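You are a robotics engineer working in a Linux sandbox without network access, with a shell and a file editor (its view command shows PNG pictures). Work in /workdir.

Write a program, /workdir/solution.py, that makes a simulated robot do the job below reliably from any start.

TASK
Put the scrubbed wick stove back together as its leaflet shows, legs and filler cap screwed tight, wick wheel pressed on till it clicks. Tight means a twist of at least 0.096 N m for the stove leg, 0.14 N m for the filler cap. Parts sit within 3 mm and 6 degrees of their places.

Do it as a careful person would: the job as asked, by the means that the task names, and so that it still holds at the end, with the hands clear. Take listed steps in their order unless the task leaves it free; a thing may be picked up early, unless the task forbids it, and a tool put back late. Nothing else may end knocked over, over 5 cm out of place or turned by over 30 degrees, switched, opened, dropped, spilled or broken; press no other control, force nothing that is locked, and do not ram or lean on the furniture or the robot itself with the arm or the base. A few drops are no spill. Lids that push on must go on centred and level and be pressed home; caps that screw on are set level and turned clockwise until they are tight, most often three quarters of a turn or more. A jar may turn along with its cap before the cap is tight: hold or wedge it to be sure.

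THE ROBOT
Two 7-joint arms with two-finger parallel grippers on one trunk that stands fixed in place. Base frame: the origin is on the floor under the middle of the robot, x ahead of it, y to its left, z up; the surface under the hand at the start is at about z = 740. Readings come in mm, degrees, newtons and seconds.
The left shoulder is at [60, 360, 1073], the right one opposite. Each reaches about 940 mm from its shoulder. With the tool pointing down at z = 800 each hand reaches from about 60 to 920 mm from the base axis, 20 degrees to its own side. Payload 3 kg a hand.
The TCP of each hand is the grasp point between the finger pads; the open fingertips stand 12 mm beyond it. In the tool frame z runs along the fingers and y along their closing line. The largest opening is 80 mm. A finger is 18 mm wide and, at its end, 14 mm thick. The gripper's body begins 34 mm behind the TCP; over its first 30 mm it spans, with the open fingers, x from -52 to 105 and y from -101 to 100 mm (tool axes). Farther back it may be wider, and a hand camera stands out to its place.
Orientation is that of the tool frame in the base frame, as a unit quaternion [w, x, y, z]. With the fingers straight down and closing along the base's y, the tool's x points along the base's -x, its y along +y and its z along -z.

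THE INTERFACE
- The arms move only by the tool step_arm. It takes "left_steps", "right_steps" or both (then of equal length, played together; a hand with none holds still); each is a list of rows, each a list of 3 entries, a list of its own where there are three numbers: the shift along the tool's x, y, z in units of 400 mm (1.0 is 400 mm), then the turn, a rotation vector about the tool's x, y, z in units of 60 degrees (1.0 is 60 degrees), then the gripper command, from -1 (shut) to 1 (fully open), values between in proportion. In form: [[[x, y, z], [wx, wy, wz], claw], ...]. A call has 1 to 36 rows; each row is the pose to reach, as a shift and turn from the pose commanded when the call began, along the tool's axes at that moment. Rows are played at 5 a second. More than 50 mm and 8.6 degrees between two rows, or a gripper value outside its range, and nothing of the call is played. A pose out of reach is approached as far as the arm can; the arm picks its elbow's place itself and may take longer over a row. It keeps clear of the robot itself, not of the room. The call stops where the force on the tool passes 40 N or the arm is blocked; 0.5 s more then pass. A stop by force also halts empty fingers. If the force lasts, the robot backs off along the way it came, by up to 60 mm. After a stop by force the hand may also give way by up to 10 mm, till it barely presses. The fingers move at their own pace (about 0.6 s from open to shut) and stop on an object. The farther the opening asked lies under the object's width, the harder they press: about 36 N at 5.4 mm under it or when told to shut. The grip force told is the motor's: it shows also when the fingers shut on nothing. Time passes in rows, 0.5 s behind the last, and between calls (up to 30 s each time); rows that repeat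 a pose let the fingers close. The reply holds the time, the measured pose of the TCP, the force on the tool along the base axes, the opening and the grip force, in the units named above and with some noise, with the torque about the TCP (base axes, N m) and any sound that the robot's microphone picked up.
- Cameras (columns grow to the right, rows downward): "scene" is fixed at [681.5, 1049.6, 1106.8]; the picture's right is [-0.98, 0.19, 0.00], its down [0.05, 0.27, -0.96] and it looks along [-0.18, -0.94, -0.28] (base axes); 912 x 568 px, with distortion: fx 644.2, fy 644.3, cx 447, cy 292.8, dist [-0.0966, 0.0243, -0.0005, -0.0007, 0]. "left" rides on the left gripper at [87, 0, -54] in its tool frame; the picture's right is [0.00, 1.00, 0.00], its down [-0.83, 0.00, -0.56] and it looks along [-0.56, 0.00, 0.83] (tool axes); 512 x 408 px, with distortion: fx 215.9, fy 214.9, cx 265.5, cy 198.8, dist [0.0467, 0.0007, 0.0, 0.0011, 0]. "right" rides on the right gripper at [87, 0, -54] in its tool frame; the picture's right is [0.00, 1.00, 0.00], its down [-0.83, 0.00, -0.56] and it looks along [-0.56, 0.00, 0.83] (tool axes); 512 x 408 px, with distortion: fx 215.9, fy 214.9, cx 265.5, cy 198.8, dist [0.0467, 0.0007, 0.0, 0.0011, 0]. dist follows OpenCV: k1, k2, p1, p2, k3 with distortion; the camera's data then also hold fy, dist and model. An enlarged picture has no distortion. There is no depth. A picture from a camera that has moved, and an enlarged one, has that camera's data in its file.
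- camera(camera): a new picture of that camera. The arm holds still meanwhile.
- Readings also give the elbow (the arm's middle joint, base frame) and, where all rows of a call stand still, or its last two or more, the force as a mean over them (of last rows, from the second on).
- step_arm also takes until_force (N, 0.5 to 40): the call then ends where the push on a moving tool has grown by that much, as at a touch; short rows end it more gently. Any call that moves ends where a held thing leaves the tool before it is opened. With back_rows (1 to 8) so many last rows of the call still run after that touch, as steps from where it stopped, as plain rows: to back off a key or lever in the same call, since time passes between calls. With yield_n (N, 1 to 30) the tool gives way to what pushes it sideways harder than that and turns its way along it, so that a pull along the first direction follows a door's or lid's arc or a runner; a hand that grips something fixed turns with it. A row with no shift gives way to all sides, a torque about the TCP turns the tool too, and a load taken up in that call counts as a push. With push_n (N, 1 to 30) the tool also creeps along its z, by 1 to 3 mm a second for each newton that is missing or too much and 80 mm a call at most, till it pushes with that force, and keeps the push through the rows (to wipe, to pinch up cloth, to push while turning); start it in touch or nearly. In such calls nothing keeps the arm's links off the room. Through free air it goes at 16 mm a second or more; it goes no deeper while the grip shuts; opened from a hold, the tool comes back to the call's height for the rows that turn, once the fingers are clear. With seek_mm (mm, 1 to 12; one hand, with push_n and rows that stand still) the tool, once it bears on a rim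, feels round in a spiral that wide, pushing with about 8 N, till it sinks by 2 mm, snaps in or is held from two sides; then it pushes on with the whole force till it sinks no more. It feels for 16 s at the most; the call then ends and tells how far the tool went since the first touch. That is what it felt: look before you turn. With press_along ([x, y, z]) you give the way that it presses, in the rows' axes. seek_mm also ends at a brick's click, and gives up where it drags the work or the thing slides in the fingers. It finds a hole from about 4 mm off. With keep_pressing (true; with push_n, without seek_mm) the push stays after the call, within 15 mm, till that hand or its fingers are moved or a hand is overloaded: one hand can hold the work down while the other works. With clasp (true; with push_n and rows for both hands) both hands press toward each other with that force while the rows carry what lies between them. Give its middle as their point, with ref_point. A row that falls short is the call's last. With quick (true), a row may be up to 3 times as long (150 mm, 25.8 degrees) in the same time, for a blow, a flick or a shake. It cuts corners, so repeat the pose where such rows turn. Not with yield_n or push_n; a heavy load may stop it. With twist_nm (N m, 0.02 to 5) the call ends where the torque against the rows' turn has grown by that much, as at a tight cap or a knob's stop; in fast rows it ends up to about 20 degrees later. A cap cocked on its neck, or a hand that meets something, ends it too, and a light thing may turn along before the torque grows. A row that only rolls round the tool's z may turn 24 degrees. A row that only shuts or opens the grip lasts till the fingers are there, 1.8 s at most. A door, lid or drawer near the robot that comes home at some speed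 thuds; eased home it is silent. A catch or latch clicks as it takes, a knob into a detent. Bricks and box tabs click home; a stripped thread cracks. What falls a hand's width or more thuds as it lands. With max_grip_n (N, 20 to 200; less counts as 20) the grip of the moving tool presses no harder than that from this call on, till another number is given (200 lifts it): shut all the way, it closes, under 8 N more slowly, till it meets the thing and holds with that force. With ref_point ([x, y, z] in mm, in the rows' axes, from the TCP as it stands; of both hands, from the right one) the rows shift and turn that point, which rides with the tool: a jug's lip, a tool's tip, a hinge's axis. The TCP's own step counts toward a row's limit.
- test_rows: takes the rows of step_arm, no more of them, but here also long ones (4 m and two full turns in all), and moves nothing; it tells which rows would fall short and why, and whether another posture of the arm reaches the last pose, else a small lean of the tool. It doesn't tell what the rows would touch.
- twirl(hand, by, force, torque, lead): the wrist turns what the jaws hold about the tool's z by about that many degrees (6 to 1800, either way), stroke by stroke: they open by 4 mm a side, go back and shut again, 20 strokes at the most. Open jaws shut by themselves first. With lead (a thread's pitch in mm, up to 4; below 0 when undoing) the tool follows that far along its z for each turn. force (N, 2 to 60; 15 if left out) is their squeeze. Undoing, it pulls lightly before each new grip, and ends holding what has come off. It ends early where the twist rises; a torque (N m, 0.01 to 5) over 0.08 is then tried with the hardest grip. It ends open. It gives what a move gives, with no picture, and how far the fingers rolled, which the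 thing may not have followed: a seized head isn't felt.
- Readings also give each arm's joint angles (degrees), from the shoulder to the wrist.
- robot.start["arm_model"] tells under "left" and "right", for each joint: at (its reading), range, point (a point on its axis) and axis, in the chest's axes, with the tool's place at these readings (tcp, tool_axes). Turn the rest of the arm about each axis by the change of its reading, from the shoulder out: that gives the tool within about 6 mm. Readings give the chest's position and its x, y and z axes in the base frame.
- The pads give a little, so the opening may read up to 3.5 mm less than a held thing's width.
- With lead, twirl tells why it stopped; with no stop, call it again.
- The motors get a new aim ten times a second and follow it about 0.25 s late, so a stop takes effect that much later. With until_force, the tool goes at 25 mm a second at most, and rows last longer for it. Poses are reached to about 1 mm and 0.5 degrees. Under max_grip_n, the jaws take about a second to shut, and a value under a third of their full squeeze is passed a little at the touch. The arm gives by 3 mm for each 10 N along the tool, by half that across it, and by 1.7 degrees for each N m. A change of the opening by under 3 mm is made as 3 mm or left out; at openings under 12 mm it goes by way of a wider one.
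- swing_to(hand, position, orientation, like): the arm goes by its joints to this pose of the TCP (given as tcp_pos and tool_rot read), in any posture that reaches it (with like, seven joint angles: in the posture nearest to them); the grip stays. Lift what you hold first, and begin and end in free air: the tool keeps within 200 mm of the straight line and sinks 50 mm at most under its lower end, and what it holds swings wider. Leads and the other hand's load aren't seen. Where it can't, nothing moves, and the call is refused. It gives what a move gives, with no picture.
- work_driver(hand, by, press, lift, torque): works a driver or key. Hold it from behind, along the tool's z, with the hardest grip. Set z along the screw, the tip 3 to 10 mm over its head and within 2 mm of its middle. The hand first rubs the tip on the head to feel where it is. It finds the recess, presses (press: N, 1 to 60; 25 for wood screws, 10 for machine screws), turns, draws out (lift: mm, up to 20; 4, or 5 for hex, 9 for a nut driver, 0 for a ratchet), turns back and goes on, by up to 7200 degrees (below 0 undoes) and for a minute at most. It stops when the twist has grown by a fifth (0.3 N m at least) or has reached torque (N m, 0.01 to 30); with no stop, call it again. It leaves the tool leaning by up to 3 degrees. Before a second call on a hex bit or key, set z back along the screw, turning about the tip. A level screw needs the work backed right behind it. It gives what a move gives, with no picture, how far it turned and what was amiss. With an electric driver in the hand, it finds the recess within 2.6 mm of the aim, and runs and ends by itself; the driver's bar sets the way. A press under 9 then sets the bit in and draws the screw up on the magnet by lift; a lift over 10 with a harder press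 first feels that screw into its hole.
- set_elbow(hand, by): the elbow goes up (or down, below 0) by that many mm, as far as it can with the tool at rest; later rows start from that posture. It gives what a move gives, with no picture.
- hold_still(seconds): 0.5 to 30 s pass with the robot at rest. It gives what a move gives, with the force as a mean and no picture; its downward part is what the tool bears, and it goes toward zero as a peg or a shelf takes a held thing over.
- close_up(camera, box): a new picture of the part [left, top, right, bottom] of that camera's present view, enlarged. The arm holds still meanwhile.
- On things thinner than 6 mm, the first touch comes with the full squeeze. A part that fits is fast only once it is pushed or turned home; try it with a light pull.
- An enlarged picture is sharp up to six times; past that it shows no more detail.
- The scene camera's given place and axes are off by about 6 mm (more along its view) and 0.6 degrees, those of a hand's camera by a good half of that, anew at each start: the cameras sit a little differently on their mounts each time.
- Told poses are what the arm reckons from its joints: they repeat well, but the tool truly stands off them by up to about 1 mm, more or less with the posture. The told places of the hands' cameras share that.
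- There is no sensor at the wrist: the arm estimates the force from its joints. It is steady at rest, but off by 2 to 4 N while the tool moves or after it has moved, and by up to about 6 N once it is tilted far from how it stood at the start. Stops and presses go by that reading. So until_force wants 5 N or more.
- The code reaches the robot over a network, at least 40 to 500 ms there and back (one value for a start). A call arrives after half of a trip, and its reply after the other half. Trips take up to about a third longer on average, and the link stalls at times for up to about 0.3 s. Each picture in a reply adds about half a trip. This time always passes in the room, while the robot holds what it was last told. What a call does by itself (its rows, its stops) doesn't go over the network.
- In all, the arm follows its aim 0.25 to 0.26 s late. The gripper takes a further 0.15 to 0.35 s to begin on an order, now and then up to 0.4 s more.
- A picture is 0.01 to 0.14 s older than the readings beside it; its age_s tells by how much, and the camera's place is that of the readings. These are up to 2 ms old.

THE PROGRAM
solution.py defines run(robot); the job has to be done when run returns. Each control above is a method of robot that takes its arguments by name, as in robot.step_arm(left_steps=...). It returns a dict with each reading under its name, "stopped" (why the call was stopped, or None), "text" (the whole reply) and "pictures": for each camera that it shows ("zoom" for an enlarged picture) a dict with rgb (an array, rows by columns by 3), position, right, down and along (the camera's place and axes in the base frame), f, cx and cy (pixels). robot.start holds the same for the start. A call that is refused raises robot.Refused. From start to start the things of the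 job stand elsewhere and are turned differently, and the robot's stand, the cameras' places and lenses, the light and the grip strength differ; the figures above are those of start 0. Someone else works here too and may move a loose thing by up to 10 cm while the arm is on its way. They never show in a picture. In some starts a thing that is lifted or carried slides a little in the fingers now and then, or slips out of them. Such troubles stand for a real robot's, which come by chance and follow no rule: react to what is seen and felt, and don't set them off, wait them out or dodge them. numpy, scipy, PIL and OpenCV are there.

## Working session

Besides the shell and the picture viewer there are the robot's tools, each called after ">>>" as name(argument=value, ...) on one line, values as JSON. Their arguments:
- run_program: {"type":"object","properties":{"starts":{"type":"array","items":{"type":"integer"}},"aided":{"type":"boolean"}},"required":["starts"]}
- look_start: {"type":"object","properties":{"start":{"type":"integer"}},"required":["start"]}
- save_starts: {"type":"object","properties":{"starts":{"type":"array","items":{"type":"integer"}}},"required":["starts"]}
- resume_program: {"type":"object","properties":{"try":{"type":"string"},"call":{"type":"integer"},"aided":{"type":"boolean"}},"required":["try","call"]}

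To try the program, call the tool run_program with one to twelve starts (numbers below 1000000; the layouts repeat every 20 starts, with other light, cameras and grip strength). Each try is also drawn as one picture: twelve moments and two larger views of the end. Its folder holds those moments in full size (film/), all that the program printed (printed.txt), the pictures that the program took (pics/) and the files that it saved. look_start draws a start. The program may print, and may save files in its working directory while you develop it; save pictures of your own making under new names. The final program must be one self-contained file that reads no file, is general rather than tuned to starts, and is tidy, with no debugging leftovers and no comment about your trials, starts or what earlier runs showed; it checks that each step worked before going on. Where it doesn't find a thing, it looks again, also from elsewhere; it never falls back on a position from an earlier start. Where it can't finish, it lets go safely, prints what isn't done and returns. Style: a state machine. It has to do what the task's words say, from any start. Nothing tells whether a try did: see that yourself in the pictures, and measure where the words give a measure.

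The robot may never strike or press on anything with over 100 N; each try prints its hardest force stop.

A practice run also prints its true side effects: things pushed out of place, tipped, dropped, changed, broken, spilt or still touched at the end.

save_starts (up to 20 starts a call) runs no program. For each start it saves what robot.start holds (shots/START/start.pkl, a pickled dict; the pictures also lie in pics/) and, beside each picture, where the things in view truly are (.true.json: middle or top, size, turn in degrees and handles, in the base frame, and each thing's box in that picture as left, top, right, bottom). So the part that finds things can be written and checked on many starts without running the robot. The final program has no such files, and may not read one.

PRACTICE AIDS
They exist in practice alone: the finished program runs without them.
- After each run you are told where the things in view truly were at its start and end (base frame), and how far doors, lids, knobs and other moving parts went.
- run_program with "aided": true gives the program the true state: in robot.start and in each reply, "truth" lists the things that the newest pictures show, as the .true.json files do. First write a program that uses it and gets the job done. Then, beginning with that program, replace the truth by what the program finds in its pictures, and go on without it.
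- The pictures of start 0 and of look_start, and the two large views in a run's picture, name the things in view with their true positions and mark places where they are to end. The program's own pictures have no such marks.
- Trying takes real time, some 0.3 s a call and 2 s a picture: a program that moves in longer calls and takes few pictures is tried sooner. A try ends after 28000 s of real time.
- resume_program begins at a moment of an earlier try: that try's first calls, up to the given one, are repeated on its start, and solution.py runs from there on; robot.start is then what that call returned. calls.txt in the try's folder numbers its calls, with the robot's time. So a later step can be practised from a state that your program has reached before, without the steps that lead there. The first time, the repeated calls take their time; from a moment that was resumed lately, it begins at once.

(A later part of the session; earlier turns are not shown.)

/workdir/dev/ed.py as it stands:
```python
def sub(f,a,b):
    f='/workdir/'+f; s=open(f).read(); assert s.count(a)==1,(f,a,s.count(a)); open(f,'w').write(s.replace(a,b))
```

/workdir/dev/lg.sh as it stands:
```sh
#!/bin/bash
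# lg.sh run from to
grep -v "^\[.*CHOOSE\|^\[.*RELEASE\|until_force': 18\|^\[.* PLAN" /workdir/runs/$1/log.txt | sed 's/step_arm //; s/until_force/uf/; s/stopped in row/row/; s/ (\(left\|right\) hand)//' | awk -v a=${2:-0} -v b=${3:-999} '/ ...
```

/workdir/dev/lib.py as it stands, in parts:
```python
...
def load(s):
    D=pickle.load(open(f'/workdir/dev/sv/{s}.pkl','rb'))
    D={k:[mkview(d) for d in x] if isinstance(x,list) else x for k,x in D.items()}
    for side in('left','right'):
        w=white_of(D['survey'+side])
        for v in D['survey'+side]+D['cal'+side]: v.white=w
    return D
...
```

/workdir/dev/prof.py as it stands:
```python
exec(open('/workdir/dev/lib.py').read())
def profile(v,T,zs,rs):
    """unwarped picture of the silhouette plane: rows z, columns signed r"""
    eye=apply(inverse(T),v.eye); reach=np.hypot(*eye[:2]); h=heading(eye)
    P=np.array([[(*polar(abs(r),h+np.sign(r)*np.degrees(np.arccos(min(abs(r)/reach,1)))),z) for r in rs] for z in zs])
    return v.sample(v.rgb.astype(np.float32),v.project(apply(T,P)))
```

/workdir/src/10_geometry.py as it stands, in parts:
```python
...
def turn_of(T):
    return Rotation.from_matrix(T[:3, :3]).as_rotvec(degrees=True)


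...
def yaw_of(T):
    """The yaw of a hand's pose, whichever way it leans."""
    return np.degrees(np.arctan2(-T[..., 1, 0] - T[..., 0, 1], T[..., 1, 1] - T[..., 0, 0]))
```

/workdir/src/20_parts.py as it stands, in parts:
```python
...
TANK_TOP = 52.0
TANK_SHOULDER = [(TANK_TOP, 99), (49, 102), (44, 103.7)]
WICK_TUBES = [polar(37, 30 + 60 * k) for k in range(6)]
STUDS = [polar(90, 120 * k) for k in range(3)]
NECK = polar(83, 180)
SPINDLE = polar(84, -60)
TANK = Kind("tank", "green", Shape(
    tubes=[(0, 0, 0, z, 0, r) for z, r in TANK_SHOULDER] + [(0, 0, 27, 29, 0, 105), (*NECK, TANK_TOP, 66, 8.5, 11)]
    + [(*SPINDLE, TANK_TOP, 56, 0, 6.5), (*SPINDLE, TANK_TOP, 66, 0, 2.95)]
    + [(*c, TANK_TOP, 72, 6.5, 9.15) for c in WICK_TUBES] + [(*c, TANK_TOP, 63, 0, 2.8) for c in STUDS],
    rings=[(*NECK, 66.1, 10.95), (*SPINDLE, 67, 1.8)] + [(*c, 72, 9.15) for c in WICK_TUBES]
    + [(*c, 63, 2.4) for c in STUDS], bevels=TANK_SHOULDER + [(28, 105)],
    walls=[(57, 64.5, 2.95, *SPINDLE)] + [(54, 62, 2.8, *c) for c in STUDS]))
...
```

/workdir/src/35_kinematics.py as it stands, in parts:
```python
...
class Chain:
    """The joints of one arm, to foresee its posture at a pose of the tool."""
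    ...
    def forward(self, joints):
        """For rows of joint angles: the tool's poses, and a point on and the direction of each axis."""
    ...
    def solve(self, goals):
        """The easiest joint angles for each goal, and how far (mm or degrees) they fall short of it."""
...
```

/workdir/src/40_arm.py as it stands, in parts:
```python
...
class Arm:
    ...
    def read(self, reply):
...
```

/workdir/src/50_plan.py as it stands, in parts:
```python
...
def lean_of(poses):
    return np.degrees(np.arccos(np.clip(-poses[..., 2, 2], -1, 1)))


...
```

```bash
cd /workdir && cat dev/tune.py | head -40; python - <<'E'
import sys; sys.path.insert(0,'dev')
from ed import sub
sub('src/20_parts.py','TANK_SHOULDER = [(TANK_TOP, 99), (49, 102), (44, 103.7)]','TANK_SHOULDER = [(TANK_TOP, 100), (50.3, 102.2), (45.3, 103.7)]')
sub('src/20_parts.py','(*SPINDLE, 67, 1.8)','(*SPINDLE, 67, 1.95)')
sub('src/20_parts.py','[(*c, 63, 2.4) for c in STUDS], bevels=TANK_SHOULDER + [(28, 105)]','[(*c, 62.9, 2.2) for c in STUDS], bevels=TANK_SHOULDER + [(29.4, 105.1)]')
sub('src/20_parts.py','(0, 0, 27, 29, 0, 105)','(0, 0, 27, 29.4, 0, 105.1)')
E
time python /tmp/a.py
```

```text
exec(open('/workdir/dev/prof.py').read())
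def cases(runs,name,states=('LOCATE','CARRY','SEAT','VERIFY')):
    out=[]
    for run in runs:
        R=Run(run)
        for i,(n,st,blob) in enumerate(R.snaps[:-1]):
            if st not in states or R.snaps[i+1][1]=='RECOVER': continue
            vs=R.views(i)
            if not vs: continue
            d=R.snap(i+1); th=d['th']
            if th is None or th.kind.name!=name: continue
            R0=d['b'].tank.pose[:3,:3]
            if abs(R0@R0.T-np.eye(3)).max()>1e-4: continue
            if st in('CARRY','SEAT'): out.append((run,i,st,vs[:1],vs[0].tool@d['move']['held'],[],d))
            else:
                if st=='VERIFY':
                    for v in vs: d['b'].anchor(v,[th])
                out.append((run,i,st,vs,th.pose,d['b'].others(th),d))
    return out
def residuals(kind,cs):
    acc={}
    for run,i,st,vs,T,scr,d in cs:
        yaw=1 if kind.period else 0
        if len(vs)==1: T=fit(vs,kind.shape,T,(1.2,.5,.6,1.5,2.5,yaw),1.5,vs[0].tool)
        else: T=fit(vs,kind.shape,T,(2,2,1.5,2,2,yaw),1.5,screens=scr)
        for v in vs:
            s=v.pixels_per_mm(apply(T,kind.shape.middle)); m=match_edges(v,kind.shape,T,max(3,1.3*s),scr)
            if not len(m[0]): continue
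            miss,w,pts,slope=edge_equations(v,T,m,max(1,.4*s)); own=m[0]; sl=slope@T[:3,:3]
            r=np.hypot(own[:,0],own[:,1]); jr=(sl[:,:2]*own[:,:2]).sum(1)/r
            for k in range(len(own)):
                key=next((('ring',z,rr) for x,y,z,rr in kind.shape.rings+[(0,0,*b) for b in kind.shape.bevels] if x==0==y and abs(z-own[k,2])+abs(rr-r[k])<1e-4),None) or next((('wall',z0,rr) for z0,z1,rr in kind.shape.walls if z0-.01<=own[k,2]<=z1+.01 and abs(rr-r[k])<1e-4),('other',0,0))
                acc.setdefault(key,[]).append((jr[k]/s,sl[k,2]/s,miss[k]/s,w[k],abs(miss[k])<max(1.3,.5*s) and m[4][k]>4))
    for key,a in sorted(acc.items()):
        a=np.array(a); J=a[:,:2]; H=(J.T*a[:,3])@J+np.eye(2)*.5; x=-np.linalg.solve(H,(J.T*a[:,3])@a[:,2])
        print(key,'n',len(a),'dr %.2f dz %.2f'%tuple(x),'good %.2f'%a[:,4].mean())
RUNS=sorted(os.path.basename(p) for p in glob.glob('/workdir/runs/01[67]*'))
if __name__=='__main__' and len(sys.argv)>1:
    for name in sys.argv[1:]:
        kind=[k for k in STOCK if k.name==name][0]; cs=cases(RUNS,name); print('==',name,len(cs)); residuals(kind,cs)
('axis', np.float64(100.0), np.float64(52.0)) n 1375 dr 1.41 dz 0.15 dR -0.00 good 0.14
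('axis', np.float64(102.2), np.float64(50.3)) n 5880 dr -0.14 dz 1.20 dR -0.00 good 0.53
('axis', np.float64(103.7), np.float64(45.3)) n 2954 dr 0.33 dz 0.24 dR -0.00 good 0.43
('axis', np.float64(105.1), np.float64(29.4)) n 904 dr 0.13 dz 2.03 dR -0.00 good 0.57
('neck', np.float64(10.95), 0) n 3193 dr -0.02 dz -0.14 dR -0.13 good 0.92
('spindle', np.float64(1.95), 0) n 1728 dr 0.04 dz -0.11 dR -0.03 good 0.88
('spindle', np.float64(2.95), 0) n 864 dr 0.01 dz 0.00 dR -0.04 good 0.91
('stud', np.float64(2.2), 0) n 5127 dr -0.11 dz -0.08 dR -0.07 good 0.87
('stud', np.float64(2.8), 0) n 2561 dr 0.01 dz 0.00 dR -0.03 good 0.76
('tube', np.float64(9.15), 0) n 17362 dr -0.02 dz -0.08 dR -0.08 good 0.99
real	0m14.042s
user	0m13.437s
sys	0m0.601s
```

```bash
cd /workdir && python - <<'E'
import sys; sys.path.insert(0,'dev')
from ed import sub
sub('src/20_parts.py','TANK_SHOULDER = [(TANK_TOP, 100), (50.3, 102.2), (45.3, 103.7)]','TANK_SHOULDER = [(TANK_TOP, 101.6), (45.6, 104), (31, 105.2)]')
sub('src/20_parts.py','bevels=TANK_SHOULDER + [(29.4, 105.1)]','bevels=TANK_SHOULDER')
sub('src/20_parts.py',' + [(0, 0, 27, 29.4, 0, 105.1), (*NECK, TANK_TOP, 66, 8.5, 11)]',' + [(*NECK, TANK_TOP, 66, 8.5, 11)]')
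E
time python /tmp/a.py
```

```text
('axis', np.float64(101.6), np.float64(52.0)) n 5016 dr 0.24 dz -0.04 dR -0.00 good 0.89
('axis', np.float64(104.0), np.float64(45.6)) n 3619 dr 0.39 dz -0.34 dR -0.00 good 0.57
('axis', np.float64(105.2), np.float64(31.0)) n 713 dr 0.12 dz 1.87 dR -0.00 good 0.57
('neck', np.float64(10.95), 0) n 3215 dr -0.02 dz -0.13 dR -0.14 good 0.92
('spindle', np.float64(1.95), 0) n 1752 dr 0.05 dz -0.08 dR -0.03 good 0.88
('spindle', np.float64(2.95), 0) n 876 dr 0.01 dz -0.00 dR -0.03 good 0.90
('stud', np.float64(2.2), 0) n 5153 dr -0.11 dz -0.06 dR -0.07 good 0.87
('stud', np.float64(2.8), 0) n 2575 dr 0.01 dz 0.00 dR -0.01 good 0.76
('tube', np.float64(9.15), 0) n 17428 dr -0.02 dz -0.05 dR -0.07 good 0.99
real	0m13.367s
user	0m13.016s
sys	0m0.540s
```

```bash
cd /workdir && python - <<'E'
import sys; sys.path.insert(0,'dev')
from ed import sub
sub('src/20_parts.py','TANK_SHOULDER = [(TANK_TOP, 101.6), (45.6, 104), (31, 105.2)]','TANK_SHOULDER = [(TANK_TOP, 101.8), (45.4, 104.3), (32, 105.2)]')
E
cat > /tmp/post.py <<'E'
exec(open('/workdir/dev/lib.py').read())
import re,ast
st=pickle.load(open('/workdir/shots/0/start.pkl','rb'))
C={s:Chain(st,s) for s in('left','right')}
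print(C['left'].range.tolist()); print(C['left'].points.round(), C['left'].axes.round(2))
run=sys.argv[1]; last={}
for l in open(f'/workdir/runs/{run}/all.txt'):
    p=l.split(); side=p[2]; arrs=re.findall(r'\[[^\[\]]*\]',l.split(' real ')[1]); j=np.array(ast.literal_eval(arrs[3])); pos=ast.literal_eval(arrs[0])
    T,P,_=C[side].forward(j[None]); e=C[side].solve(T)[0]; Pe=C[side].forward(e)[1]
    d=P[0,3]-Pe[0,3]
    if side not in last or abs(j-last[side]).max()>15:
        print(p[0],side[0],np.round(pos).astype(int),'yaw %4.0f lean %2.0f'%(yaw_of(T[0]),lean_of(T[0])),j.round().astype(int),'easy',e[0].round().astype(int),'elb',d.round().astype(int))
        last[side]=j
E
python /tmp/post.py 017_start0 | head -150
```

```text
[[-164.0, 164.0], [-99.0, 99.0], [-164.0, 164.0], [36.0, 174.0], [-164.0, 164.0], [-33.0, 179.0], [-209.0, 119.0]]
[[  60.  360. 1073.]
 [  60.  360. 1073.]
 [  -4.  359. 1382.]
 [  77.  359. 1399.]
 [ 439.  359. 1246.]
 [ 439.  359. 1246.]
 [ 527.  360. 1139.]] [[ 0.    0.   -1.  ]
 [-0.02  1.    0.  ]
 [ 0.2   0.   -0.98]
 [-0.    1.    0.  ]
 [-0.82 -0.    0.57]
 [-0.    1.    0.  ]
 [ 0.    0.    1.  ]]
1 r [ 449 -420 1280] yaw    0 lean  0 [  5 -28 -10 116  -5  92  -4] easy [ -9 -28   0 116   0  92  -9] elb [ -3 -32  -1]
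2 l [ 540   29 1200] yaw    0 lean 12 [15 12 19 83  3 96 35] easy [30 11  2 83  6 96 33] elb [ 7 11  0]
5 l [ 584   46 1021] yaw    0 lean 30 [14 32 17 80  6 95 30] easy [24 31  4 79 12 96 26] elb [11 21 -2]
8 l [540  97 980] yaw  -70 lean  5 [  6   9  24 122  -8  54 -35] easy [ 28   8   2 122  -4  54 -38] elb [ 8 14 -1]
11 l [567  64 910] yaw -110 lean  0 [  4  21  27 118 -14  44 -71] easy [ 28  19   3 119  -1  43 -79] elb [21 37 -4]
14 l [432  39 959] yaw    0 lean 15 [ 19  -4  23 145 -18  29  58] easy [ 37  -4   5 145 -20  29  59] elb [-5 -5  0]
17 l [548  24 912] yaw   60 lean  0 [ 19  20  16 118  -8  43 100] easy [ 34  19   1 118   0  43  95] elb [15 22 -1]
20 l [545  36 981] yaw   50 lean 15 [  8  14  23 116  11  54  74] easy [ 27  13   4 115  17  55  70] elb [11 19 -1]
22 l [ 451  467 1279] yaw    0 lean  0 [ -8 -26  -6 114  -2  92 -13] easy [-14 -26  -1 115   0  92 -15] elb [-3 14  0]
24 r [ 582   45 1020] yaw   -0 lean 30 [ 25  42  12  63   9 100  36] easy [ 29  42   5  63  13 100  34] elb [ 6 -9 -1]
27 r [537  -8 990] yaw   70 lean  5 [ 19  15  19 111  -9  59 -27] easy [ 35  15   2 111  -4  59 -31] elb [ 12 -16  -1]
30 r [565  19 917] yaw  110 lean  0 [ 16  27  23 108 -14  49 -64] easy [ 34  25   3 108  -2  48 -72] elb [ 25 -33  -4]
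33 r [436  43 966] yaw   -0 lean 16 [ 37   5  12 132 -22  34  66] easy [ 47   5   2 132 -21  34  65] elb [ 3 -3  0]
36 r [539  66 915] yaw  -60 lean  0 [ 36  26   6 106  -3  48 104] easy [ 41  26   1 106   0  48 102] elb [ 7 -8  0]
39 r [539  60 986] yaw  -50 lean 15 [ 26  21  13 104  12  56  81] easy [ 33  20   5 104  16  57  79] elb [  8 -10  -1]
41 r [ 553  -26 1089] yaw   -0 lean  8 [20 12 14 99  2 76 34] easy [31 12  2 99  4 76 32] elb [ 6 -9  0]
43 r [ 572 -199 1089] yaw   -0 lean  8 [ 10   2   7 112   2  73  16] easy [ 15   2   1 112   2  73  16] elb [ 0 -1  0]
45 r [ 552 -367 1088] yaw    0 lean  8 [  2  -5  -2 121   0  73  -1] easy [ -1  -5   0 121   0  73  -1] elb [ 0 -1  0]
49 r [ 693 -336 1089] yaw   -0 lean  8 [ 3 20 -2 88  1 80  2] easy [ 2 19  0 88  0 80  2] elb [0 2 0]
51 r [ 692 -148 1089] yaw    0 lean  8 [15 27  4 77  1 84 18] easy [17 27  1 77  2 84 18] elb [ 1 -4  0]
53 r [ 676   22 1088] yaw   -0 lean  8 [27 42  7 54 -1 91 32] easy [30 41  2 54  3 91 31] elb [ 3 -6  0]
55 r [ 451 -374 1282] yaw    0 lean  0 [ 11 -28  -9 116  -4  93   2] easy [ -3 -28   0 116   0  93  -2] elb [  0 -32  -1]
56 l [ 558  116 1079] yaw    0 lean  8 [  7   5  18 110   2  73  25] easy [ 23   5   2 109   3  73  24] elb [3 7 0]
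58 l [ 579  287 1080] yaw    0 lean  8 [ -2   0   9 115   1  73   7] easy [  7   0   1 115   1  73   7] elb [0 0 0]
60 l [ 560  457 1082] yaw    0 lean  8 [-10  -2   0 118  -2  72 -10] easy [-10  -2  -1 118  -2  72 -10] elb [0 0 0]
64 l [ 699  426 1080] yaw   -0 lean  8 [-6 22  1 86 -1 80 -5] easy [-5 22 -1 86 -1 80 -6] elb [0 2 0]
66 l [ 700  237 1082] yaw   -0 lean  8 [ 5 24  6 83 -1 82 11] easy [10 24  0 83  1 82 10] elb [1 8 0]
68 l [ 700   57 1080] yaw    0 lean  8 [18 37 10 63 -2 87 27] easy [24 36  1 63  3 87 25] elb [ 5 11 -1]
70 l [ 450  465 1282] yaw    0 lean  0 [ -3 -26  -9 114  -4  92 -11] easy [-14 -26  -1 114   0  92 -15] elb [-5 24 -1]
71 r [ 496 -158  943] yaw   -0 lean 12 [ 19   5   4 131   6  55  20] easy [ 21   5   2 131   6  55  20] elb [ 0 -1  0]
73 r [ 550 -172  944] yaw  140 lean 12 [  15    5    8  135  -20   36 -102] easy [  22    5    1  135  -19   36 -103] elb [ 1 -3  0]
76 r [ 525 -154  936] yaw   50 lean  0 [ 17   5   7 135  -1  40 -25] easy [ 22   5   2 135   0  40 -26] elb [ 1 -2  0]
77 r [ 524 -154  801] yaw   50 lean  0 [ 20  23   3 135  -3  22 -24] easy [ 23  23   1 135  -1  22 -25] elb [ 2 -5  0]
84 r [555  47 937] yaw   50 lean  0 [ 30  25  11 106  -6  50  -7] easy [ 37  24   2 106  -1  50 -10] elb [ 10 -12  -1]
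96 r [554  43 944] yaw  -20 lean 12 [ 34  27   3 100  10  61  51] easy [ 33  27   4 100  10  61  51] elb [-1  1  0]
98 r [ 448 -373 1281] yaw   -0 lean  0 [ 19 -30 -15 116  -8  93   6] easy [ -3 -29   0 116   0  93  -2] elb [  2 -53  -3]
99 l [487 351 964] yaw    0 lean 12 [  2  -6  -1 140   0  57   2] easy [  1  -5   0 140   0  57   1] elb [0 1 0]
101 l [503 355 965] yaw -140 lean 12 [  11  -12  -10  152  -19   32 -123] easy [   0  -12    2  152  -15   31 -126] elb [ 1 13  0]
104 l [494 350 935] yaw  -37 lean  0 [  4  -6  -3 149   0  38 -36] easy [  1  -6   0 149   0  38 -36] elb [0 2 0]
112 l [ 645   45 1042] yaw  -40 lean  0 [19 22 11 93 -5 65 -9] easy [ 27  22   2  93  -1  65 -11] elb [ 7 12 -1]
120 l [645  44 928] yaw  120 lean  1 [  -9   38   44   99  -32   55 -192] easy [  19   29   11  101   -8   50 -203] elb [ 38  69 -23]
121 l [645  45 928] yaw -160 lean  1 [   1   32   31  100  -21   52 -119] easy [  26   28    3  101   -3   50 -130] elb [ 30  54 -10]
125 l [ 637   49 1016] yaw  -20 lean 12 [18 30 13 84 -4 79 11] easy [27 29  1 84  1 79  8] elb [ 9 16 -1]
127 l [486 404 964] yaw  -20 lean 12 [ -3  -6  -1 141  -6  56 -20] easy [ -4  -6   0 141  -6  56 -20] elb [0 1 0]
129 l [521 442 956] yaw -120 lean  5 [  -2   -2   -9  139    5   47 -135] easy [ -10   -2   -1  139    5   47 -135] elb [0 2 0]
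132 l [495 400 934] yaw  -40 lean  0 [ -3  -6  -3 148  -1  37 -45] easy [ -5  -6   0 148   0  37 -46] elb [0 1 0]
140 l [ 508  -33 1044] yaw  -40 lean  0 [ 19  10  24 110  -5  60   4] easy [ 38  10   3 110   0  60   2] elb [12 13 -1]
149 l [505 -43 928] yaw   95 lean  1 [  -9   31   56  115  -33   51 -201] easy [  19   20   24  116  -11   45 -203] elb [ 53  57 -24]
150 l [504 -43 928] yaw -156 lean  1 [   7   23   37  116  -19   47 -101] easy [  39   19    4  116   -2   45 -112] elb [40 44 -8]
152 l [ 558  -16 1007] yaw -160 lean  5 [   1   22   39  104  -11   62 -116] easy [  32   18    4  104    3   61 -125] elb [33 43 -7]
154 l [ 509  -24 1016] yaw  -80 lean 12 [ 18  18  28 104 -16  71 -29] easy [ 41  16   2 104  -9  70 -34] elb [23 24 -3]
158 l [ 524   47 1080] yaw    0 lean  8 [ 14   6  20 109   2  72  33] easy [ 30   5   3 109   4  72  31] elb [4 7 0]
160 l [ 543  217 1081] yaw    0 lean  8 [  5  -4  11 120   3  71  14] easy [ 14  -4   1 120   2  71  15] elb [-1 -3  0]
162 l [ 525  386 1082] yaw   -0 lean  8 [ -4 -10   1 127  -1  71  -3] easy [ -3 -10   0 127  -1  71  -3] elb [ 0 -1  0]
166 l [ 664  356 1082] yaw    0 lean  8 [-1 14  1 97  0 77  0] easy [ 0 14  0 97  0 77  0] elb [0 1 0]
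168 l [ 664  166 1080] yaw    0 lean  8 [11 20  8 89  0 79 18] easy [16 20  1 89  2 79 17] elb [3 8 0]
170 l [ 664  -13 1080] yaw    0 lean  8 [24 37 11 63 -2 88 33] easy [29 37  2 63  3 88 31] elb [ 7 11 -1]
172 l [ 450  466 1279] yaw   -0 lean  0 [ -1 -27 -11 114  -5  92 -11] easy [-14 -26  -1 114   0  92 -15] elb [-6 29 -1]
173 r [ 517   43 1088] yaw    0 lean  8 [32 14  8 97  3 76 39] easy [37 14  3 97  4 76 38] elb [ 3 -4  0]
175 r [ 537 -128 1089] yaw   -0 lean  8 [ 23   1   2 114   4  73  24] easy [ 23   1   2 114   4  73  24] elb [0 0 0]
177 r [ 517 -297 1089] yaw   -0 lean  8 [ 14 -11  -6 127   0  72   8] easy [  7 -11   1 127   1  72   7] elb [ 1 -8  0]
181 r [ 657 -267 1088] yaw    0 lean  8 [ 18  15 -11  96   4  78   6] easy [ 8 14  0 96  1 78  8] elb [-2 11  0]
183 r [ 658  -77 1089] yaw    0 lean  8 [27 25 -4 80  5 83 23] easy [23 25  2 80  3 83 24] elb [-3  7  0]
185 r [ 641   91 1089] yaw   -0 lean  8 [36 46  0 46  4 94 37] easy [35 46  2 46  3 94 37] elb [-1  1  0]
187 r [ 490  -47 1024] yaw    0 lean 12 [ 34   5   0 117   8  67  30] easy [ 31   5   3 117   7  67  31] elb [-1  1  0]
189 r [ 518  -51 1024] yaw  140 lean 12 [ 31   3   6 123 -16  53 -94] easy [ 34   3   3 123 -15  53 -94] elb [ 1 -1  0]
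192 r [505 -43 975] yaw   44 lean  1 [ 31   6   4 126   0  47  -8] easy [ 33   6   3 126   0  47  -8] elb [ 1 -1  0]
199 r [ 505  112 1047] yaw   40 lean  0 [42 18  6 98 -2 64  8] easy [44 18  3 98 -1 64  8] elb [ 3 -3  0]
203 r [ 448 -375 1279] yaw   -0 lean  0 [ 17 -30 -14 116  -7  93   5] easy [ -3 -29   0 117   0  92  -2] elb [  1 -49  -3]
```

```bash
cd /workdir && python /tmp/post.py 017_start5 | tail -60; python /tmp/post.py 017_start8 | tail -50; W=260 dev/lg.sh 017_start8 | grep -B3 -A3 '!!!!' | head -60
```

```text
77 r [ 574 -156  800] yaw   50 lean  0 [ 18  28   3 126  -3  27 -27] easy [ 21  28   1 126  -1  27 -28] elb [ 2 -5  0]
84 r [604  45 937] yaw   50 lean  0 [ 29  31   9  96  -6  54 -10] easy [ 35  30   2  96  -1  54 -13] elb [  9 -12  -1]
96 r [606  42 952] yaw  120 lean 12 [ 27  31  14  93 -22  60 -69] easy [ 40  30  -1  93 -13  59 -74] elb [ 19 -22  -2]
98 r [ 449 -375 1281] yaw    0 lean  0 [  1 -29  -2 116  -1  92  -1] easy [ -3 -29   0 116   0  92  -2] elb [ 0 -9  0]
99 l [530 358 961] yaw    0 lean 12 [  5   2  -5 132   0  59   0] easy [  0   2   0 132   0  59   0] elb [ 0 -1  0]
101 l [560 356 962] yaw -140 lean 12 [   6   -2   -5  142  -15   32 -126] easy [   1   -2    0  142  -15   32 -127] elb [0 1 0]
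104 l [546 351 934] yaw  -49 lean  0 [  5   2  -4 139   1  39 -48] easy [  1   2   0 139   1  39 -48] elb [ 0 -1  0]
112 l [ 557  -33 1044] yaw  -50 lean  0 [ 25  16  15 102  -5  62  -9] easy [ 36  16   2 102  -1  62 -11] elb [10 12 -1]
116 l [560 -35 940] yaw  -50 lean  4 [ 24  23  15 110  -6  45  -8] easy [ 36  22   2 110   0  45 -12] elb [13 17 -1]
121 l [561 -32 926] yaw   99 lean  3 [  -9   35   52  108  -35   50 -201] easy [  14   26   26  110  -15   45 -203] elb [ 43  54 -25]
122 l [560 -32 925] yaw -165 lean  2 [   6   28   35  108  -23   48 -112] easy [  35   24    3  109   -3   45 -125] elb [ 41  51 -10]
124 l [ 614  -20 1002] yaw -160 lean  5 [   4   32   36   90  -15   67 -117] easy [  30   27    4   91    3   66 -127] elb [ 34  49 -11]
126 l [ 563  -18 1011] yaw  -80 lean 12 [ 20  24  22  95 -17  73 -32] easy [ 38  22   1  95  -9  72 -37] elb [21 25 -3]
128 l [576 446 951] yaw -120 lean  5 [ -16    7    6  129    4   48 -133] easy [ -10    7    0  129    5   48 -134] elb [-1  4  0]
130 l [537 415 961] yaw  -40 lean 12 [ -9   2   5 132 -10  55 -38] easy [ -4   2   0 133 -10  55 -38] elb [0 1 0]
133 l [545 402 934] yaw  -55 lean  1 [-10   2   5 138  -2  40 -58] easy [ -4   2   0 139  -1  40 -58] elb [0 1 0]
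141 l [ 560  123 1042] yaw  -50 lean  0 [  5   3  20 120  -1  58 -24] easy [ 23   3   2 120   0  58 -25] elb [2 4 0]
149 l [560 125 927] yaw  109 lean  1 [ -28   20   54  125  -24   45 -209] easy [ 44  13 -19 126   5  42 113] elb [ 45  95 -12]
150 l [560 124 926] yaw -164 lean  0 [ -11   15   36  126  -14   42 -129] easy [  23   12    3  126   -1   41 -137] elb [19 39 -4]
152 l [ 614  136 1002] yaw -160 lean  5 [ -12   17   36  110   -8   60 -133] easy [  19   14    3  110    3   60 -140] elb [16 40 -4]
154 l [ 565  137 1013] yaw  -80 lean 12 [  0   9  28 116 -15  64 -45] easy [ 25   8   1 116 -11  64 -48] elb [ 9 17 -1]
156 l [543 506 952] yaw  -80 lean  5 [ -22    3    4  134    7   44 -103] easy [ -17    3   -1  134    7   44 -103] elb [0 1 0]
158 l [530 457 961] yaw    0 lean 12 [-16   3   5 130  -3  58  -9] easy [-10   3  -1 130  -3  58  -9] elb [0 2 0]
161 l [545 452 932] yaw  -28 lean  1 [-16   3   6 138   0  38 -40] easy [-10   3  -1 138   1  38 -40] elb [0 2 0]
169 l [ 696   46 1042] yaw  -30 lean  0 [  9  32  24  79 -13  71   4] easy [25 31  1 79 -1 70 -3] elb [17 33 -4]
177 l [695  47 926] yaw  120 lean  1 [  -7   46   45   85  -34   63 -196] easy [  15   38   14   87  -10   57 -203] elb [ 32  62 -26]
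178 l [694  47 925] yaw -145 lean  1 [   4   40   28   86  -20   59 -108] easy [  24   37    3   87   -1   57 -118] elb [ 25  50 -10]
182 l [ 673   96 1002] yaw  -60 lean  5 [  7  23  18 100  -5  54 -34] easy [ 21  22   2 100   3  54 -39] elb [10 23 -2]
184 l [775  60 983] yaw  -20 lean  5 [18 45  8 66 -6 64  5] easy [22 45  0 66  0 64  3] elb [ 5 12 -1]
187 l [767  26 966] yaw   -0 lean  5 [23 48  4 63 -6 65 28] easy [26 48 -1 63 -2 65 26] elb [3 7 0]
191 l [ 569   49 1076] yaw    0 lean  8 [ 23  12   8 101   2  74  30] easy [ 28  12   2 101   4  74  30] elb [3 5 0]
193 l [ 590  220 1076] yaw   -0 lean  8 [ 13   4   1 111   2  73  13] easy [ 13   4   1 111   2  73  13] elb [0 0 0]
195 l [ 569  390 1076] yaw    0 lean  8 [  4  -2  -7 118  -1  72  -3] easy [ -3  -2   0 119  -1  72  -3] elb [0 1 0]
199 l [ 709  360 1076] yaw    0 lean  8 [ 5 23 -6 84  2 81 -1] easy [ 0 23  0 84  0 81  0] elb [ 0 -8  0]
201 l [ 709  170 1076] yaw    0 lean  8 [16 29  0 76  2 84 15] easy [15 29  1 76  2 83 16] elb [-1 -2  0]
203 l [ 692    1 1076] yaw    0 lean  8 [27 42  3 54  2 91 29] easy [28 42  2 54  3 91 29] elb [1 2 0]
205 l [ 452  467 1277] yaw   -0 lean  0 [  8 -28 -17 115  -8  92  -8] easy [-14 -26  -1 115   0  91 -15] elb [-10  49  -4]
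206 r [ 571   46 1079] yaw    0 lean  8 [20 24 21 86 -3 78 41] easy [35 22  3 85  4 78 36] elb [ 16 -20  -2]
208 r [ 592 -126 1079] yaw    0 lean  8 [  8  10  16 104   1  74  24] easy [ 21  10   2 103   3  74  22] elb [  4 -10   0]
210 r [ 572 -296 1079] yaw    0 lean  8 [ -1  -1   8 117   1  72   6] easy [  6  -1   1 117   1  72   6] elb [0 1 0]
214 r [ 710 -265 1078] yaw    0 lean  8 [ 2 25  7 82 -2 81 10] easy [ 8 25  0 82  1 81  8] elb [  1 -10   0]
216 r [ 712  -75 1078] yaw    0 lean  8 [16 38 11 61 -3 88 25] easy [22 38  1 61  2 88 23] elb [  5 -12  -1]
218 r [ 663   70 1078] yaw   -0 lean  8 [28 48 12 44 -4 95 37] easy [33 48  2 44  3 95 35] elb [ 5 -7 -1]
220 r [ 450 -375 1281] yaw   -0 lean  0 [  4 -29  -5 116  -2  92   0] easy [ -3 -29   0 116   0  92  -2] elb [  0 -18   0]
221 l [775  60 985] yaw  -20 lean  5 [23 45 -1 66  0 65  3] easy [22 45  0 65  0 65  3] elb [-1 -2  0]
224 l [765  25 967] yaw    0 lean  5 [29 47 -5 64  1 64 26] easy [26 47 -1 64 -2 64 27] elb [-3 -6  0]
228 l [ 649   80 1077] yaw    0 lean  8 [29 23 -5 84  6 80 22] easy [23 23  2 85  3 80 24] elb [-4 -9  0]
232 l [ 649  420 1076] yaw    0 lean  8 [  9  12 -16 100   3  75  -8] easy [ -5  12  -1 101   0  75  -6] elb [  2 -14   0]
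236 l [ 789  390 1077] yaw    0 lean  8 [  4  46 -13  48   8  95  -5] easy [-2 45 -1 48  0 95 -2] elb [  1 -12  -1]
240 l [ 716   54 1077] yaw   -0 lean  8 [29 42 -9 55  9 90 21] easy [23 41  1 56  2 90 24] elb [ -5 -12  -1]
242 l [ 449  465 1280] yaw    0 lean  0 [ 18 -30 -24 114 -11  93  -3] easy [-14 -26  -1 115   0  92 -14] elb [-11  74  -8]
243 r [ 649   16 1079] yaw    0 lean  8 [22 34 13 68 -3 85 34] easy [30 33  2 68  3 85 31] elb [  9 -14  -1]
245 r [ 671 -156 1079] yaw   -0 lean  8 [10 22  9 86 -1 80 19] easy [17 22  1 86  2 80 17] elb [  4 -11   0]
247 r [ 652 -325 1078] yaw    0 lean  8 [  0  12   4 100   0  76   3] easy [  3  12   0 100   1  76   3] elb [ 0 -3  0]
251 r [ 792 -296 1080] yaw    0 lean  8 [ 4 48  3 43 -2 97  5] easy [ 5 48  0 43  1 97  5] elb [ 0 -3  0]
255 r [ 688   13 1079] yaw    0 lean  8 [25 44  8 52 -1 92 31] easy [28 44  2 51  3 92 30] elb [ 3 -6  0]
257 r [ 450 -376 1280] yaw   -0 lean  0 [  7 -29  -6 116  -3  92   1] easy [ -3 -28   0 116   0  92  -2] elb [  0 -23  -1]
258 l [754  27 982] yaw   -0 lean  5 [32 44 -9 67  5 65 24] easy [26 44  0 67 -2 65 27] elb [ -6 -13  -1]
261 l [787  98 976] yaw  -40 lean  5 [ 20  45  -1  67   3  64 -22] easy [ 19  45   1  67   1  64 -21] elb [-1 -4  0]
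263 l [ 450  465 1279] yaw   -0 lean  0 [  6 -28 -15 115  -7  92  -8] easy [-14 -27  -1 115   0  91 -15] elb [-9 45 -3]
247 l [699  87 947] yaw -140 lean 12 [  6  32  23  95 -29  53 -98] easy [  27   30   -2   96  -13   49 -107] elb [22 45 -6]
250 l [717 101 936] yaw  -53 lean  0 [ 12  36  12  87  -9  57 -26] easy [ 21  36   1  87  -1  57 -31] elb [ 9 22 -2]
258 l [ 545  -32 1047] yaw  -60 lean  0 [ 20  15  21 103  -6  63 -18] easy [ 36  14   3 103  -1  63 -21] elb [13 16 -1]
262 l [544 -32 912] yaw  -60 lean  0 [ 22  25  18 110 -10  47 -14] easy [ 37  24   2 110  -1  46 -21] elb [20 25 -3]
268 l [502 -48 988] yaw  -60 lean 12 [ 26  21  20 102 -11  70 -10] easy [ 42  20   2 102  -4  69 -14] elb [19 19 -2]
270 l [511 -61 988] yaw  160 lean 12 [   8   16   38  118  -22   41 -141] easy [  41   12    3  118   -9   39 -150] elb [31 31 -4]
272 l [ 450  366 1279] yaw    0 lean  0 [-34 -32  23 116  12  94 -14] easy [ -2 -29   1 117   0  92  -1] elb [ 12 -83  -9]
273 r [ 662 -202  937] yaw    0 lean 12 [-132  -35  139   97   26   70   -2] easy [13 27  1 98  3 66 12] elb [-19  86 -17]
275 r [ 686 -208  940] yaw  140 lean 12 [-128  -28  141  111   10   41 -130] easy [  17   22   -2  110  -14   42 -114] elb [-21  73 -12]
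278 r [ 683 -144  937] yaw   -8 lean  0 [-114  -43  124   99   40   61    4] easy [ 19  27   0 101   0  52  27] elb [-41 127 -43]
290 r [ 638 -190  866] yaw  -19 lean 20 [-101  -45  122  123   52   25    6] easy [ 30  23 -14 126 -26  17  61] elb [-64 152 -64]
297 r [ 607 -242  940] yaw  -20 lean 12 [-110  -35  114  113   40   70    4] easy [  9  16   1 116   7  59  26] elb [-21 142 -42]
299 r [ 628 -255  939] yaw  120 lean 12 [-116  -22  128  123    8   40 -112] easy [ 14  14  -1 123 -17  42 -95] elb [-19  82 -13]
303 r [ 550  -85 1084] yaw    0 lean  8 [-89 -14 112 107  17  75  17] easy [ 26   6   2 108   3  73  27] elb [-27  57  -8]
305 r [ 570 -255 1083] yaw   -0 lean  8 [-88   4 100 116  -2  72  13] easy [ 10  -1   1 116   2  72  10] elb [  4 -19  -1]
307 r [ 552 -425 1085] yaw    0 lean  8 [-107   20  106  120  -20   76    8] easy [ -7  -5   0 120  -1  72  -7] elb [ -5 -98 -17]
309 r [ 581 -535 1083] yaw    0 lean  8 [-92  21  82 109 -22  77  -2] easy [-16   4  -2 110  -2  74 -17] elb [-23 -93 -18]
311 r [ 691 -394 1084] yaw   -0 lean  8 [-52  36  66  87 -31  86  16] easy [-2 20 -1 89 -1 80 -3] elb [   6 -113  -33]
313 r [ 691 -206 1084] yaw   -0 lean  8 [-32  38  63  82 -30  87  31] easy [13 23  1 84  2 81 13] elb [  35 -102  -34]
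315 r [ 691  -25 1084] yaw    0 lean  8 [ -3  50  57  58 -35  95  42] easy [26 38  2 59  3 89 27] elb [ 41 -61 -29]
317 r [ 450 -476 1279] yaw    0 lean  0 [-117   51  134  111  -36  106   19] easy [-15 -26  -1 114   0  91 -16] elb [  21 -230  -77]
318 l [ 545  -23 1086] yaw    0 lean  8 [-12  26  58  94 -17  78  50] easy [35 16  3 94  4 76 36] elb [ 54  63 -17]
320 l [ 567  148 1086] yaw    0 lean  8 [-37   8  61 110  -4  74  26] easy [ 20   4   2 110   3  74  21] elb [13 30 -2]
322 l [ 547  318 1086] yaw    0 lean  8 [-49 -10  51 122   8  73  -2] easy [  4  -6   1 122   1  72   4] elb [ -2 -40  -3]
326 l [ 687  288 1086] yaw    0 lean  8 [-33  27  49  88 -18  82  18] easy [ 6 19  0 89  1 80  6] elb [ 12  71 -13]
328 l [ 687   97 1087] yaw    0 lean  8 [-10  38  48  73 -23  88  35] easy [21 29  1 74  2 85 22] elb [ 33  66 -19]
330 l [ 655  -58 1086] yaw    0 lean  8 [ 12  49  43  51 -26  95  45] easy [33 43  2 52  3 92 34] elb [ 30  36 -15]
332 l [ 481   47 1086] yaw    0 lean  8 [-26  -2  61 116   6  72  32] easy [ 32  -1   3 116   5  71  33] elb [-4 -6  0]
334 l [ 501  218 1086] yaw    0 lean  8 [-33 -16  46 127  14  73   7] easy [ 15 -11   1 127   3  71  16] elb [-15 -59  -6]
336 l [ 482  387 1087] yaw    0 lean  8 [-38 -21  32 133  10  73 -13] easy [ -4 -18   0 134   0  72  -3] elb [  7 -62  -6]
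340 l [ 621  356 1087] yaw   -0 lean  8 [-33   8  35 106  -4  75   4] easy [  1   6   0 107   0  75   0] elb [ 0 20 -1]
342 l [ 622  168 1087] yaw   -0 lean  8 [-22  16  45  99  -8  77  25] easy [17 12  1 99  2 76 17] elb [16 44 -5]
344 l [ 622  -12 1086] yaw   -0 lean  8 [  1  34  44  76 -18  84  44] easy [31 27  2 77  3 83 32] elb [ 39  54 -15]
346 l [ 448  363 1280] yaw    0 lean  0 [-28 -31  19 116  10  93 -10] easy [ -1 -29   1 117   0  92  -1] elb [  7 -67  -6]
347 r [ 486 -154 1084] yaw   -0 lean  8 [-87  21 117 125 -15  72  39] easy [ 22  -9   2 126   4  71  23] elb [ 49 -91 -17]
349 r [ 506 -326 1084] yaw   -0 lean  8 [-103   34  117  128  -28   78   28] easy [  4 -13   1 130   1  71   4] elb [  31 -159  -43]
353 r [ 517 -535 1084] yaw    0 lean  8 [-111   39  105  120  -38   84    9] easy [-19  -6  -1 122  -3  72 -19] elb [ -37 -183  -65]
355 r [ 626 -465 1084] yaw    0 lean  8 [-78  36  84 102 -35  85  14] easy [ -9   9  -1 104  -1  75 -10] elb [  -8 -150  -50]
357 r [ 627 -275 1083] yaw   -0 lean  8 [-60  34  83 103 -31  82  30] easy [  8   8   0 104   1  75   8] elb [  36 -138  -44]
359 r [ 626  -95 1084] yaw   -0 lean  8 [-31  39  73  90 -32  85  45] easy [23 17  2 92  3 78 24] elb [  67 -112  -45]
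364 r [ 688 -124  941] yaw  140 lean 12 [-33  57  73  98 -70  73 -81] easy [  24   27   -2  103  -14   46 -108] elb [  79 -169  -93]
368 r [ 712 -162  937] yaw   38 lean  0 [-32  55  66  91 -53  70   7] easy [ 16  31   1  95  -1  54 -20] elb [  51 -151  -74]
376 r [ 541 -101 1070] yaw   40 lean  0 [-55  38  96 116 -40  73  17] easy [ 26   0   2 119   0  61 -11] elb [ 104 -146  -63]
383 r [ 541 -100  923] yaw   39 lean  1 [-44  43  77 124 -51  58  23] easy [ 26  12   2 127   0  41 -11] elb [  92 -169  -75]
386 r [483 -74 974] yaw   40 lean  5 [-55  38  92 133 -49  54  28] easy [ 31  -1   3 137   0  39  -6] elb [ 113 -155  -67]
388 r [503 -52 979] yaw  120 lean 12 [-39  46  88 121 -60  76 -44] easy [ 36   6   2 125 -15  52 -72] elb [ 138 -150  -88]
390 r [ 448 -552  984] yaw  140 lean  5 [-117   75  104  137  -65   91 -119] easy [ -24  -10   -3  143    1   52 -168] elb [ -88 -289 -224]
393 r [ 362 -520  937] yaw   60 lean 12 [-132   64  108  157  -70   83  -33] easy [-26 -22   2 164 -17  41 -71] elb [ -91 -276 -164]
396 r [ 371 -493  936] yaw    0 lean  2 [-139   64  107  161  -66   68   22] easy [-22 -25  -1 167   0  35 -24] elb [-100 -259 -161]
397 r [ 371 -494  801] yaw    0 lean  2 [-126   72   77  159  -97   66   32] easy [-24   7   2 167   7   4 -30] elb [-228 -248 -224]
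    last look [-0.02  0.59 -0.  ] width 2.7 joints [-117.  -48.  128.   99.   45.   56.    1.]
[57] #285 t876 r1568 CARRY jacket
    #286 {} p[683.2, -142.3, 986.5] F[0.8, 1.3, 0.9] w0.0 row 5: the held thing left the tool
  !!!! row 5: the held thing left the tool; the commanded pose is now the measured one
[58] #286 t878 r1572 RECOVER jacket
[59] #286 t878 r1572 CARRY jacket
    #289 in hand: shift [33.36  0.54 -0.22] turn [-0.29 20.26  0.11] support 0.37
--
    #295 {} p[637.4, -190.1, 861.0] F[-1.0, 1.1, -1.3] w15.0 the right wrist leant on something, up to 16 N
    #296 {'uf': 12} p[637.2, -189.3, 890.0] F[0.2, 1.1, -1.7] w15.0 the right wrist leant on something, up to 16 N
[62] #296 t898 r1607 LOCATE jacket
  !!!! the jacket is not where it was
[63] #300 t907 r1615 RECOVER jacket
    #302 {'uf': 25} p[627.7, -255.5, 999.1] F[-1.3, 1.9, -0.3] w79.8 
[64] #302 t913 r1620 SURVEY 
--
    right cost 7.0 yaw 0>9 lean 2>15 home True -> PICK
[76] #395 t1131 r1945 PICK flame spreader
    #399 {'uf': 12} p[370.7, -494.2, 794.5] F[-0.8, 0.5, 0.8] w24.1 the right forearm leant on something, up to 46 N | hardest press of base, trunk or arm so far: 46 N | stops so far: 1 | row 3: the arm was blocked (forearm on something outside)
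  !!!! row 3: the arm was blocked (forearm on something outside); the commanded pose is now the measured one
[77] #399 t1145 r1955 RECOVER flame spreader
    #400 {} p[370.4, -494.5, 793.7] F[-0.8, 0.8, 1.2] w30.2 the right forearm leant on something, up to 12 N | hardest press of base, trunk or arm so far: 46 N | stops so far: 1
    #401 {'uf': 25} p[369.9, -494.1, 854.2] F[-0.5, 1.1, 0.9] w30.2 the right forearm leant on something, up to 11 N | hardest press of base, trunk or arm so far: 46 N | stops so far: 1
[78] #401 t1150 r1959 SURVEY 
    #402 {} p[369.8, -495.2, 854.5] F[-1.2, 0.9, 0.2] w70.1 the right forearm leant on something, up to 30 N | hardest press of base, trunk or arm so far: 46 N | stops so far: 2 | row 1: the arm was blocked (forearm on something outside)
  !!!! row 1: the arm was blocked (forearm on something outside); the commanded pose is now the measured one
[79] #402 t1152 r1960 RECOVER flame spreader
    #403 {} p[369.6, -495.2, 853.3] F[-0.9, 0.9, 0.4] w76.0 the right forearm leant on something, up to 5 N | hardest press of base, trunk or arm so far: 46 N | stops so far: 2
    #404 {'uf': 25} p[369.6, -495.3, 855.0] F[-1.2, 0.7, 0.5] w76.0 hardest press of base, trunk or arm so far: 46 N | stops so far: 2
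[80] #404 t1154 r1962 SURVEY 
    #405 {} p[369.6, -495.3, 855.0] F[-1.1, 0.6, 0.5] w80.0 hardest press of base, trunk or arm so far: 46 N | stops so far: 2
  !!!! the right arm fell short
[81] #405 t1156 r1963 RECOVER flame spreader
[82] #405 t1156 r1963 FINISH flame spreader
    #406 {} p[369.6, -495.3, 855.0] F[-1.1, 0.7, 0.5] w80.0 hardest press of base, trunk or arm so far: 46 N | stops so far: 2
  !!!! the right arm fell short
END 1156.7 1964
```

```bash
cd /workdir && cat > /tmp/post2.py <<'E'
exec(open('/workdir/dev/lib.py').read())
import re,ast
st=pickle.load(open('/workdir/shots/0/start.pkl','rb'))
C={s:Chain(st,s) for s in('left','right')}
out=[]
for run in RUNS if 0 else ['017_start0','017_start3','017_start5','017_start8','016_start0']:
  for k,l in enumerate(open(f'/workdir/runs/{run}/all.txt')):
    if k%3: continue
    p=l.split(); side=p[2]; arrs=re.findall(r'\[[^\[\]]*\]',l.split(' real ')[1]); j=np.array(ast.literal_eval(arrs[3]))
    T,P,_=C[side].forward(j[None]); e=C[side].solve(T)[0][0]
    if abs(e[6]-j[6])>180: continue
    TT=C[side].forward(np.linspace(j,e,11))[0]; dev=TT[:,:3,3]-T[0,:3,3]
    out.append((abs(e-j)[[0,2]].max(),np.linalg.norm(dev,axis=1).max(),-dev[:,2].min(),max(np.linalg.norm(turn_of(inverse(T[0])@x)) for x in TT)))
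out=np.array(out)
for a,b in [(0,15),(15,25),(25,35),(35,50),(50,70),(70,100),(100,200)]:
    m=(out[:,0]>=a)&(out[:,0]<b)
    if m.any(): print(a,b,m.sum(),out[m,1:].max(0))
E
python /tmp/post2.py
```

```text
Traceback (most recent call last):
  File "/tmp/post2.py", line 7, in <module>
    for k,l in enumerate(open(f'/workdir/runs/{run}/all.txt')):
                         ~~~~^^^^^^^^^^^^^^^^^^^^^^^^^^^^^^^^
FileNotFoundError: [Errno 2] No such file or directory: '/workdir/runs/016_start0/all.txt'
```

```bash
cd /workdir && sed -i "s/,'016_start0'//" /tmp/post2.py && python /tmp/post2.py
```

```text
0 15 122 [4.46 3.84 0.55]
15 25 39 [10.98  9.89  1.29]
25 35 35 [17.95 16.52 11.76]
35 50 20 [33.64 27.09  5.08]
50 70 15 [83.09 68.92 10.51]
70 100 9 [127.87 118.77  17.24]
100 200 23 [462.1  209.97  46.42]
```

```bash
cd /workdir && for r in 016_start0 016_start4 017_start0 017_start3 017_start5 017_start8; do awk '/^\[/{st=$5" "$6" "$7} /stove (True|False)/{print st, "stove", $NF} /in hand/{print st,"hand",$NF}' runs/$r/log.txt; done | awk '{k=$0; sub(/ [^ ]*$/,"",k); v[k]=v[k]" "$NF} END{for(k in v) print k":"v[k]}' | sort -k2,3 | cut -c1-170
```

```text
SURVEY   stove: 0.42 0.89 0.76 0.77 0.85 0.71 0.69
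   stove: 0.93 0.31 0.31 0.31 0.31 0.33 0.33 0.32 0.32 0.32 0.32 0.31 0.31 0.44 0.41 0.41 0.42 0.42 0.39 0.39 0.44 0.44 0.41 0.41 0.41 0.41 0.42 0.42 0.42 0.42 0.42 0.42
filler cap  hand: 0.94 0.92 0.96 0.95
filler cap  stove: 0.95 1.00 0.98 0.99 1.00 0.94
CARRY flame spreader hand: 0.88
CARRY flame spreader stove: 0.75
SEAT flame spreader hand: 0.91
SEAT flame spreader stove: 0.74
VERIFY flame spreader stove: 0.75
wick holder  hand: 0.89 0.88 0.74 0.82 0.87 0.87 0.85 0.94 0.71 0.70 0.85 0.79 0.85 0.84 0.75 0.76 0.91 0.77 0.76 0.82 0.89 0.83 0.89 0.87 0.78 0.73 0.68 0.87 0.75 0.73 0
wick holder  stove: 0.95 0.88 0.86 0.90 0.85 0.79 0.91 0.95 0.81 0.96 0.68 0.27 0.29 0.23 0.29 0.35 0.20 0.32 0.31 0.31 0.30 0.30 0.22 0.32 0.34 0.34 0.30 0.82 0.85 0.82 
CARRY jacket  hand: 0.93 0.37 0.88
SEAT jacket  hand: 0.91 0.52 0.97
CARRY jacket  stove: 0.70 0.74
SEAT jacket  stove: 0.64 0.73
VERIFY jacket  stove: 0.65 0.67
CARRY leg  hand: 0.74 0.71 0.67 0.66 0.72 0.69 0.61 0.65 0.67 0.63 0.60
SEAT leg  hand: 0.74 0.72 0.71 0.55 0.70 0.74 0.62 0.71 0.68 0.62 0.65
CARRY leg  stove: 0.93 0.84 1.00 0.91 0.86 0.53 0.82 1.00 0.90 0.91 0.83
SEAT leg  stove: 0.91 0.86 0.96 0.94 0.86 0.54 0.82 0.98 0.91 0.93 0.86
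VERIFY leg  stove: 0.96 0.39 0.93 0.96 0.77 0.85 0.93 0.90 0.99 0.95 0.94
CARRY narrow sleeve hand: 0.94 0.96 0.95
CARRY narrow sleeve stove: 0.93 0.95 0.88
SEAT narrow sleeve hand: 0.94 0.97 0.94
SEAT narrow sleeve stove: 0.94 0.95 0.90
VERIFY narrow sleeve stove: 0.90 0.87 0.90
CARRY pot stand hand: 0.60
CARRY pot stand stove: 0.67
SEAT pot stand hand: 0.49
SEAT pot stand stove: 0.56
VERIFY pot stand stove: 0.76
fuel strainer  hand: 0.77 0.75 0.89 0.98
fuel strainer  stove: 0.98 0.98 1.00 0.88 0.89 1.00
CARRY top plate hand: 0.75
CARRY top plate stove: 0.74
SEAT top plate hand: 0.80
SEAT top plate stove: 0.76
VERIFY top plate stove: 0.75
wick wheel  hand: 0.95 0.94 0.94 0.96
wick wheel  stove: 1.00 0.00 0.83 0.57 0.85 0.84
CARRY wick trough hand: 0.92 0.91 0.91 0.94
CARRY wick trough stove: 1.00 0.55 0.90 0.89
SEAT wick trough hand: 0.91 0.93 0.91 0.94
SEAT wick trough stove: 0.00 0.70 0.00 0.00
VERIFY wick trough stove: 0.93 1.00 0.93 0.99
CARRY wide sleeve hand: 0.59 0.95
CARRY wide sleeve stove: 0.84 0.83
SEAT wide sleeve hand: 0.61 0.86
SEAT wide sleeve stove: 0.90 0.84
VERIFY wide sleeve stove: 0.74 0.72
```

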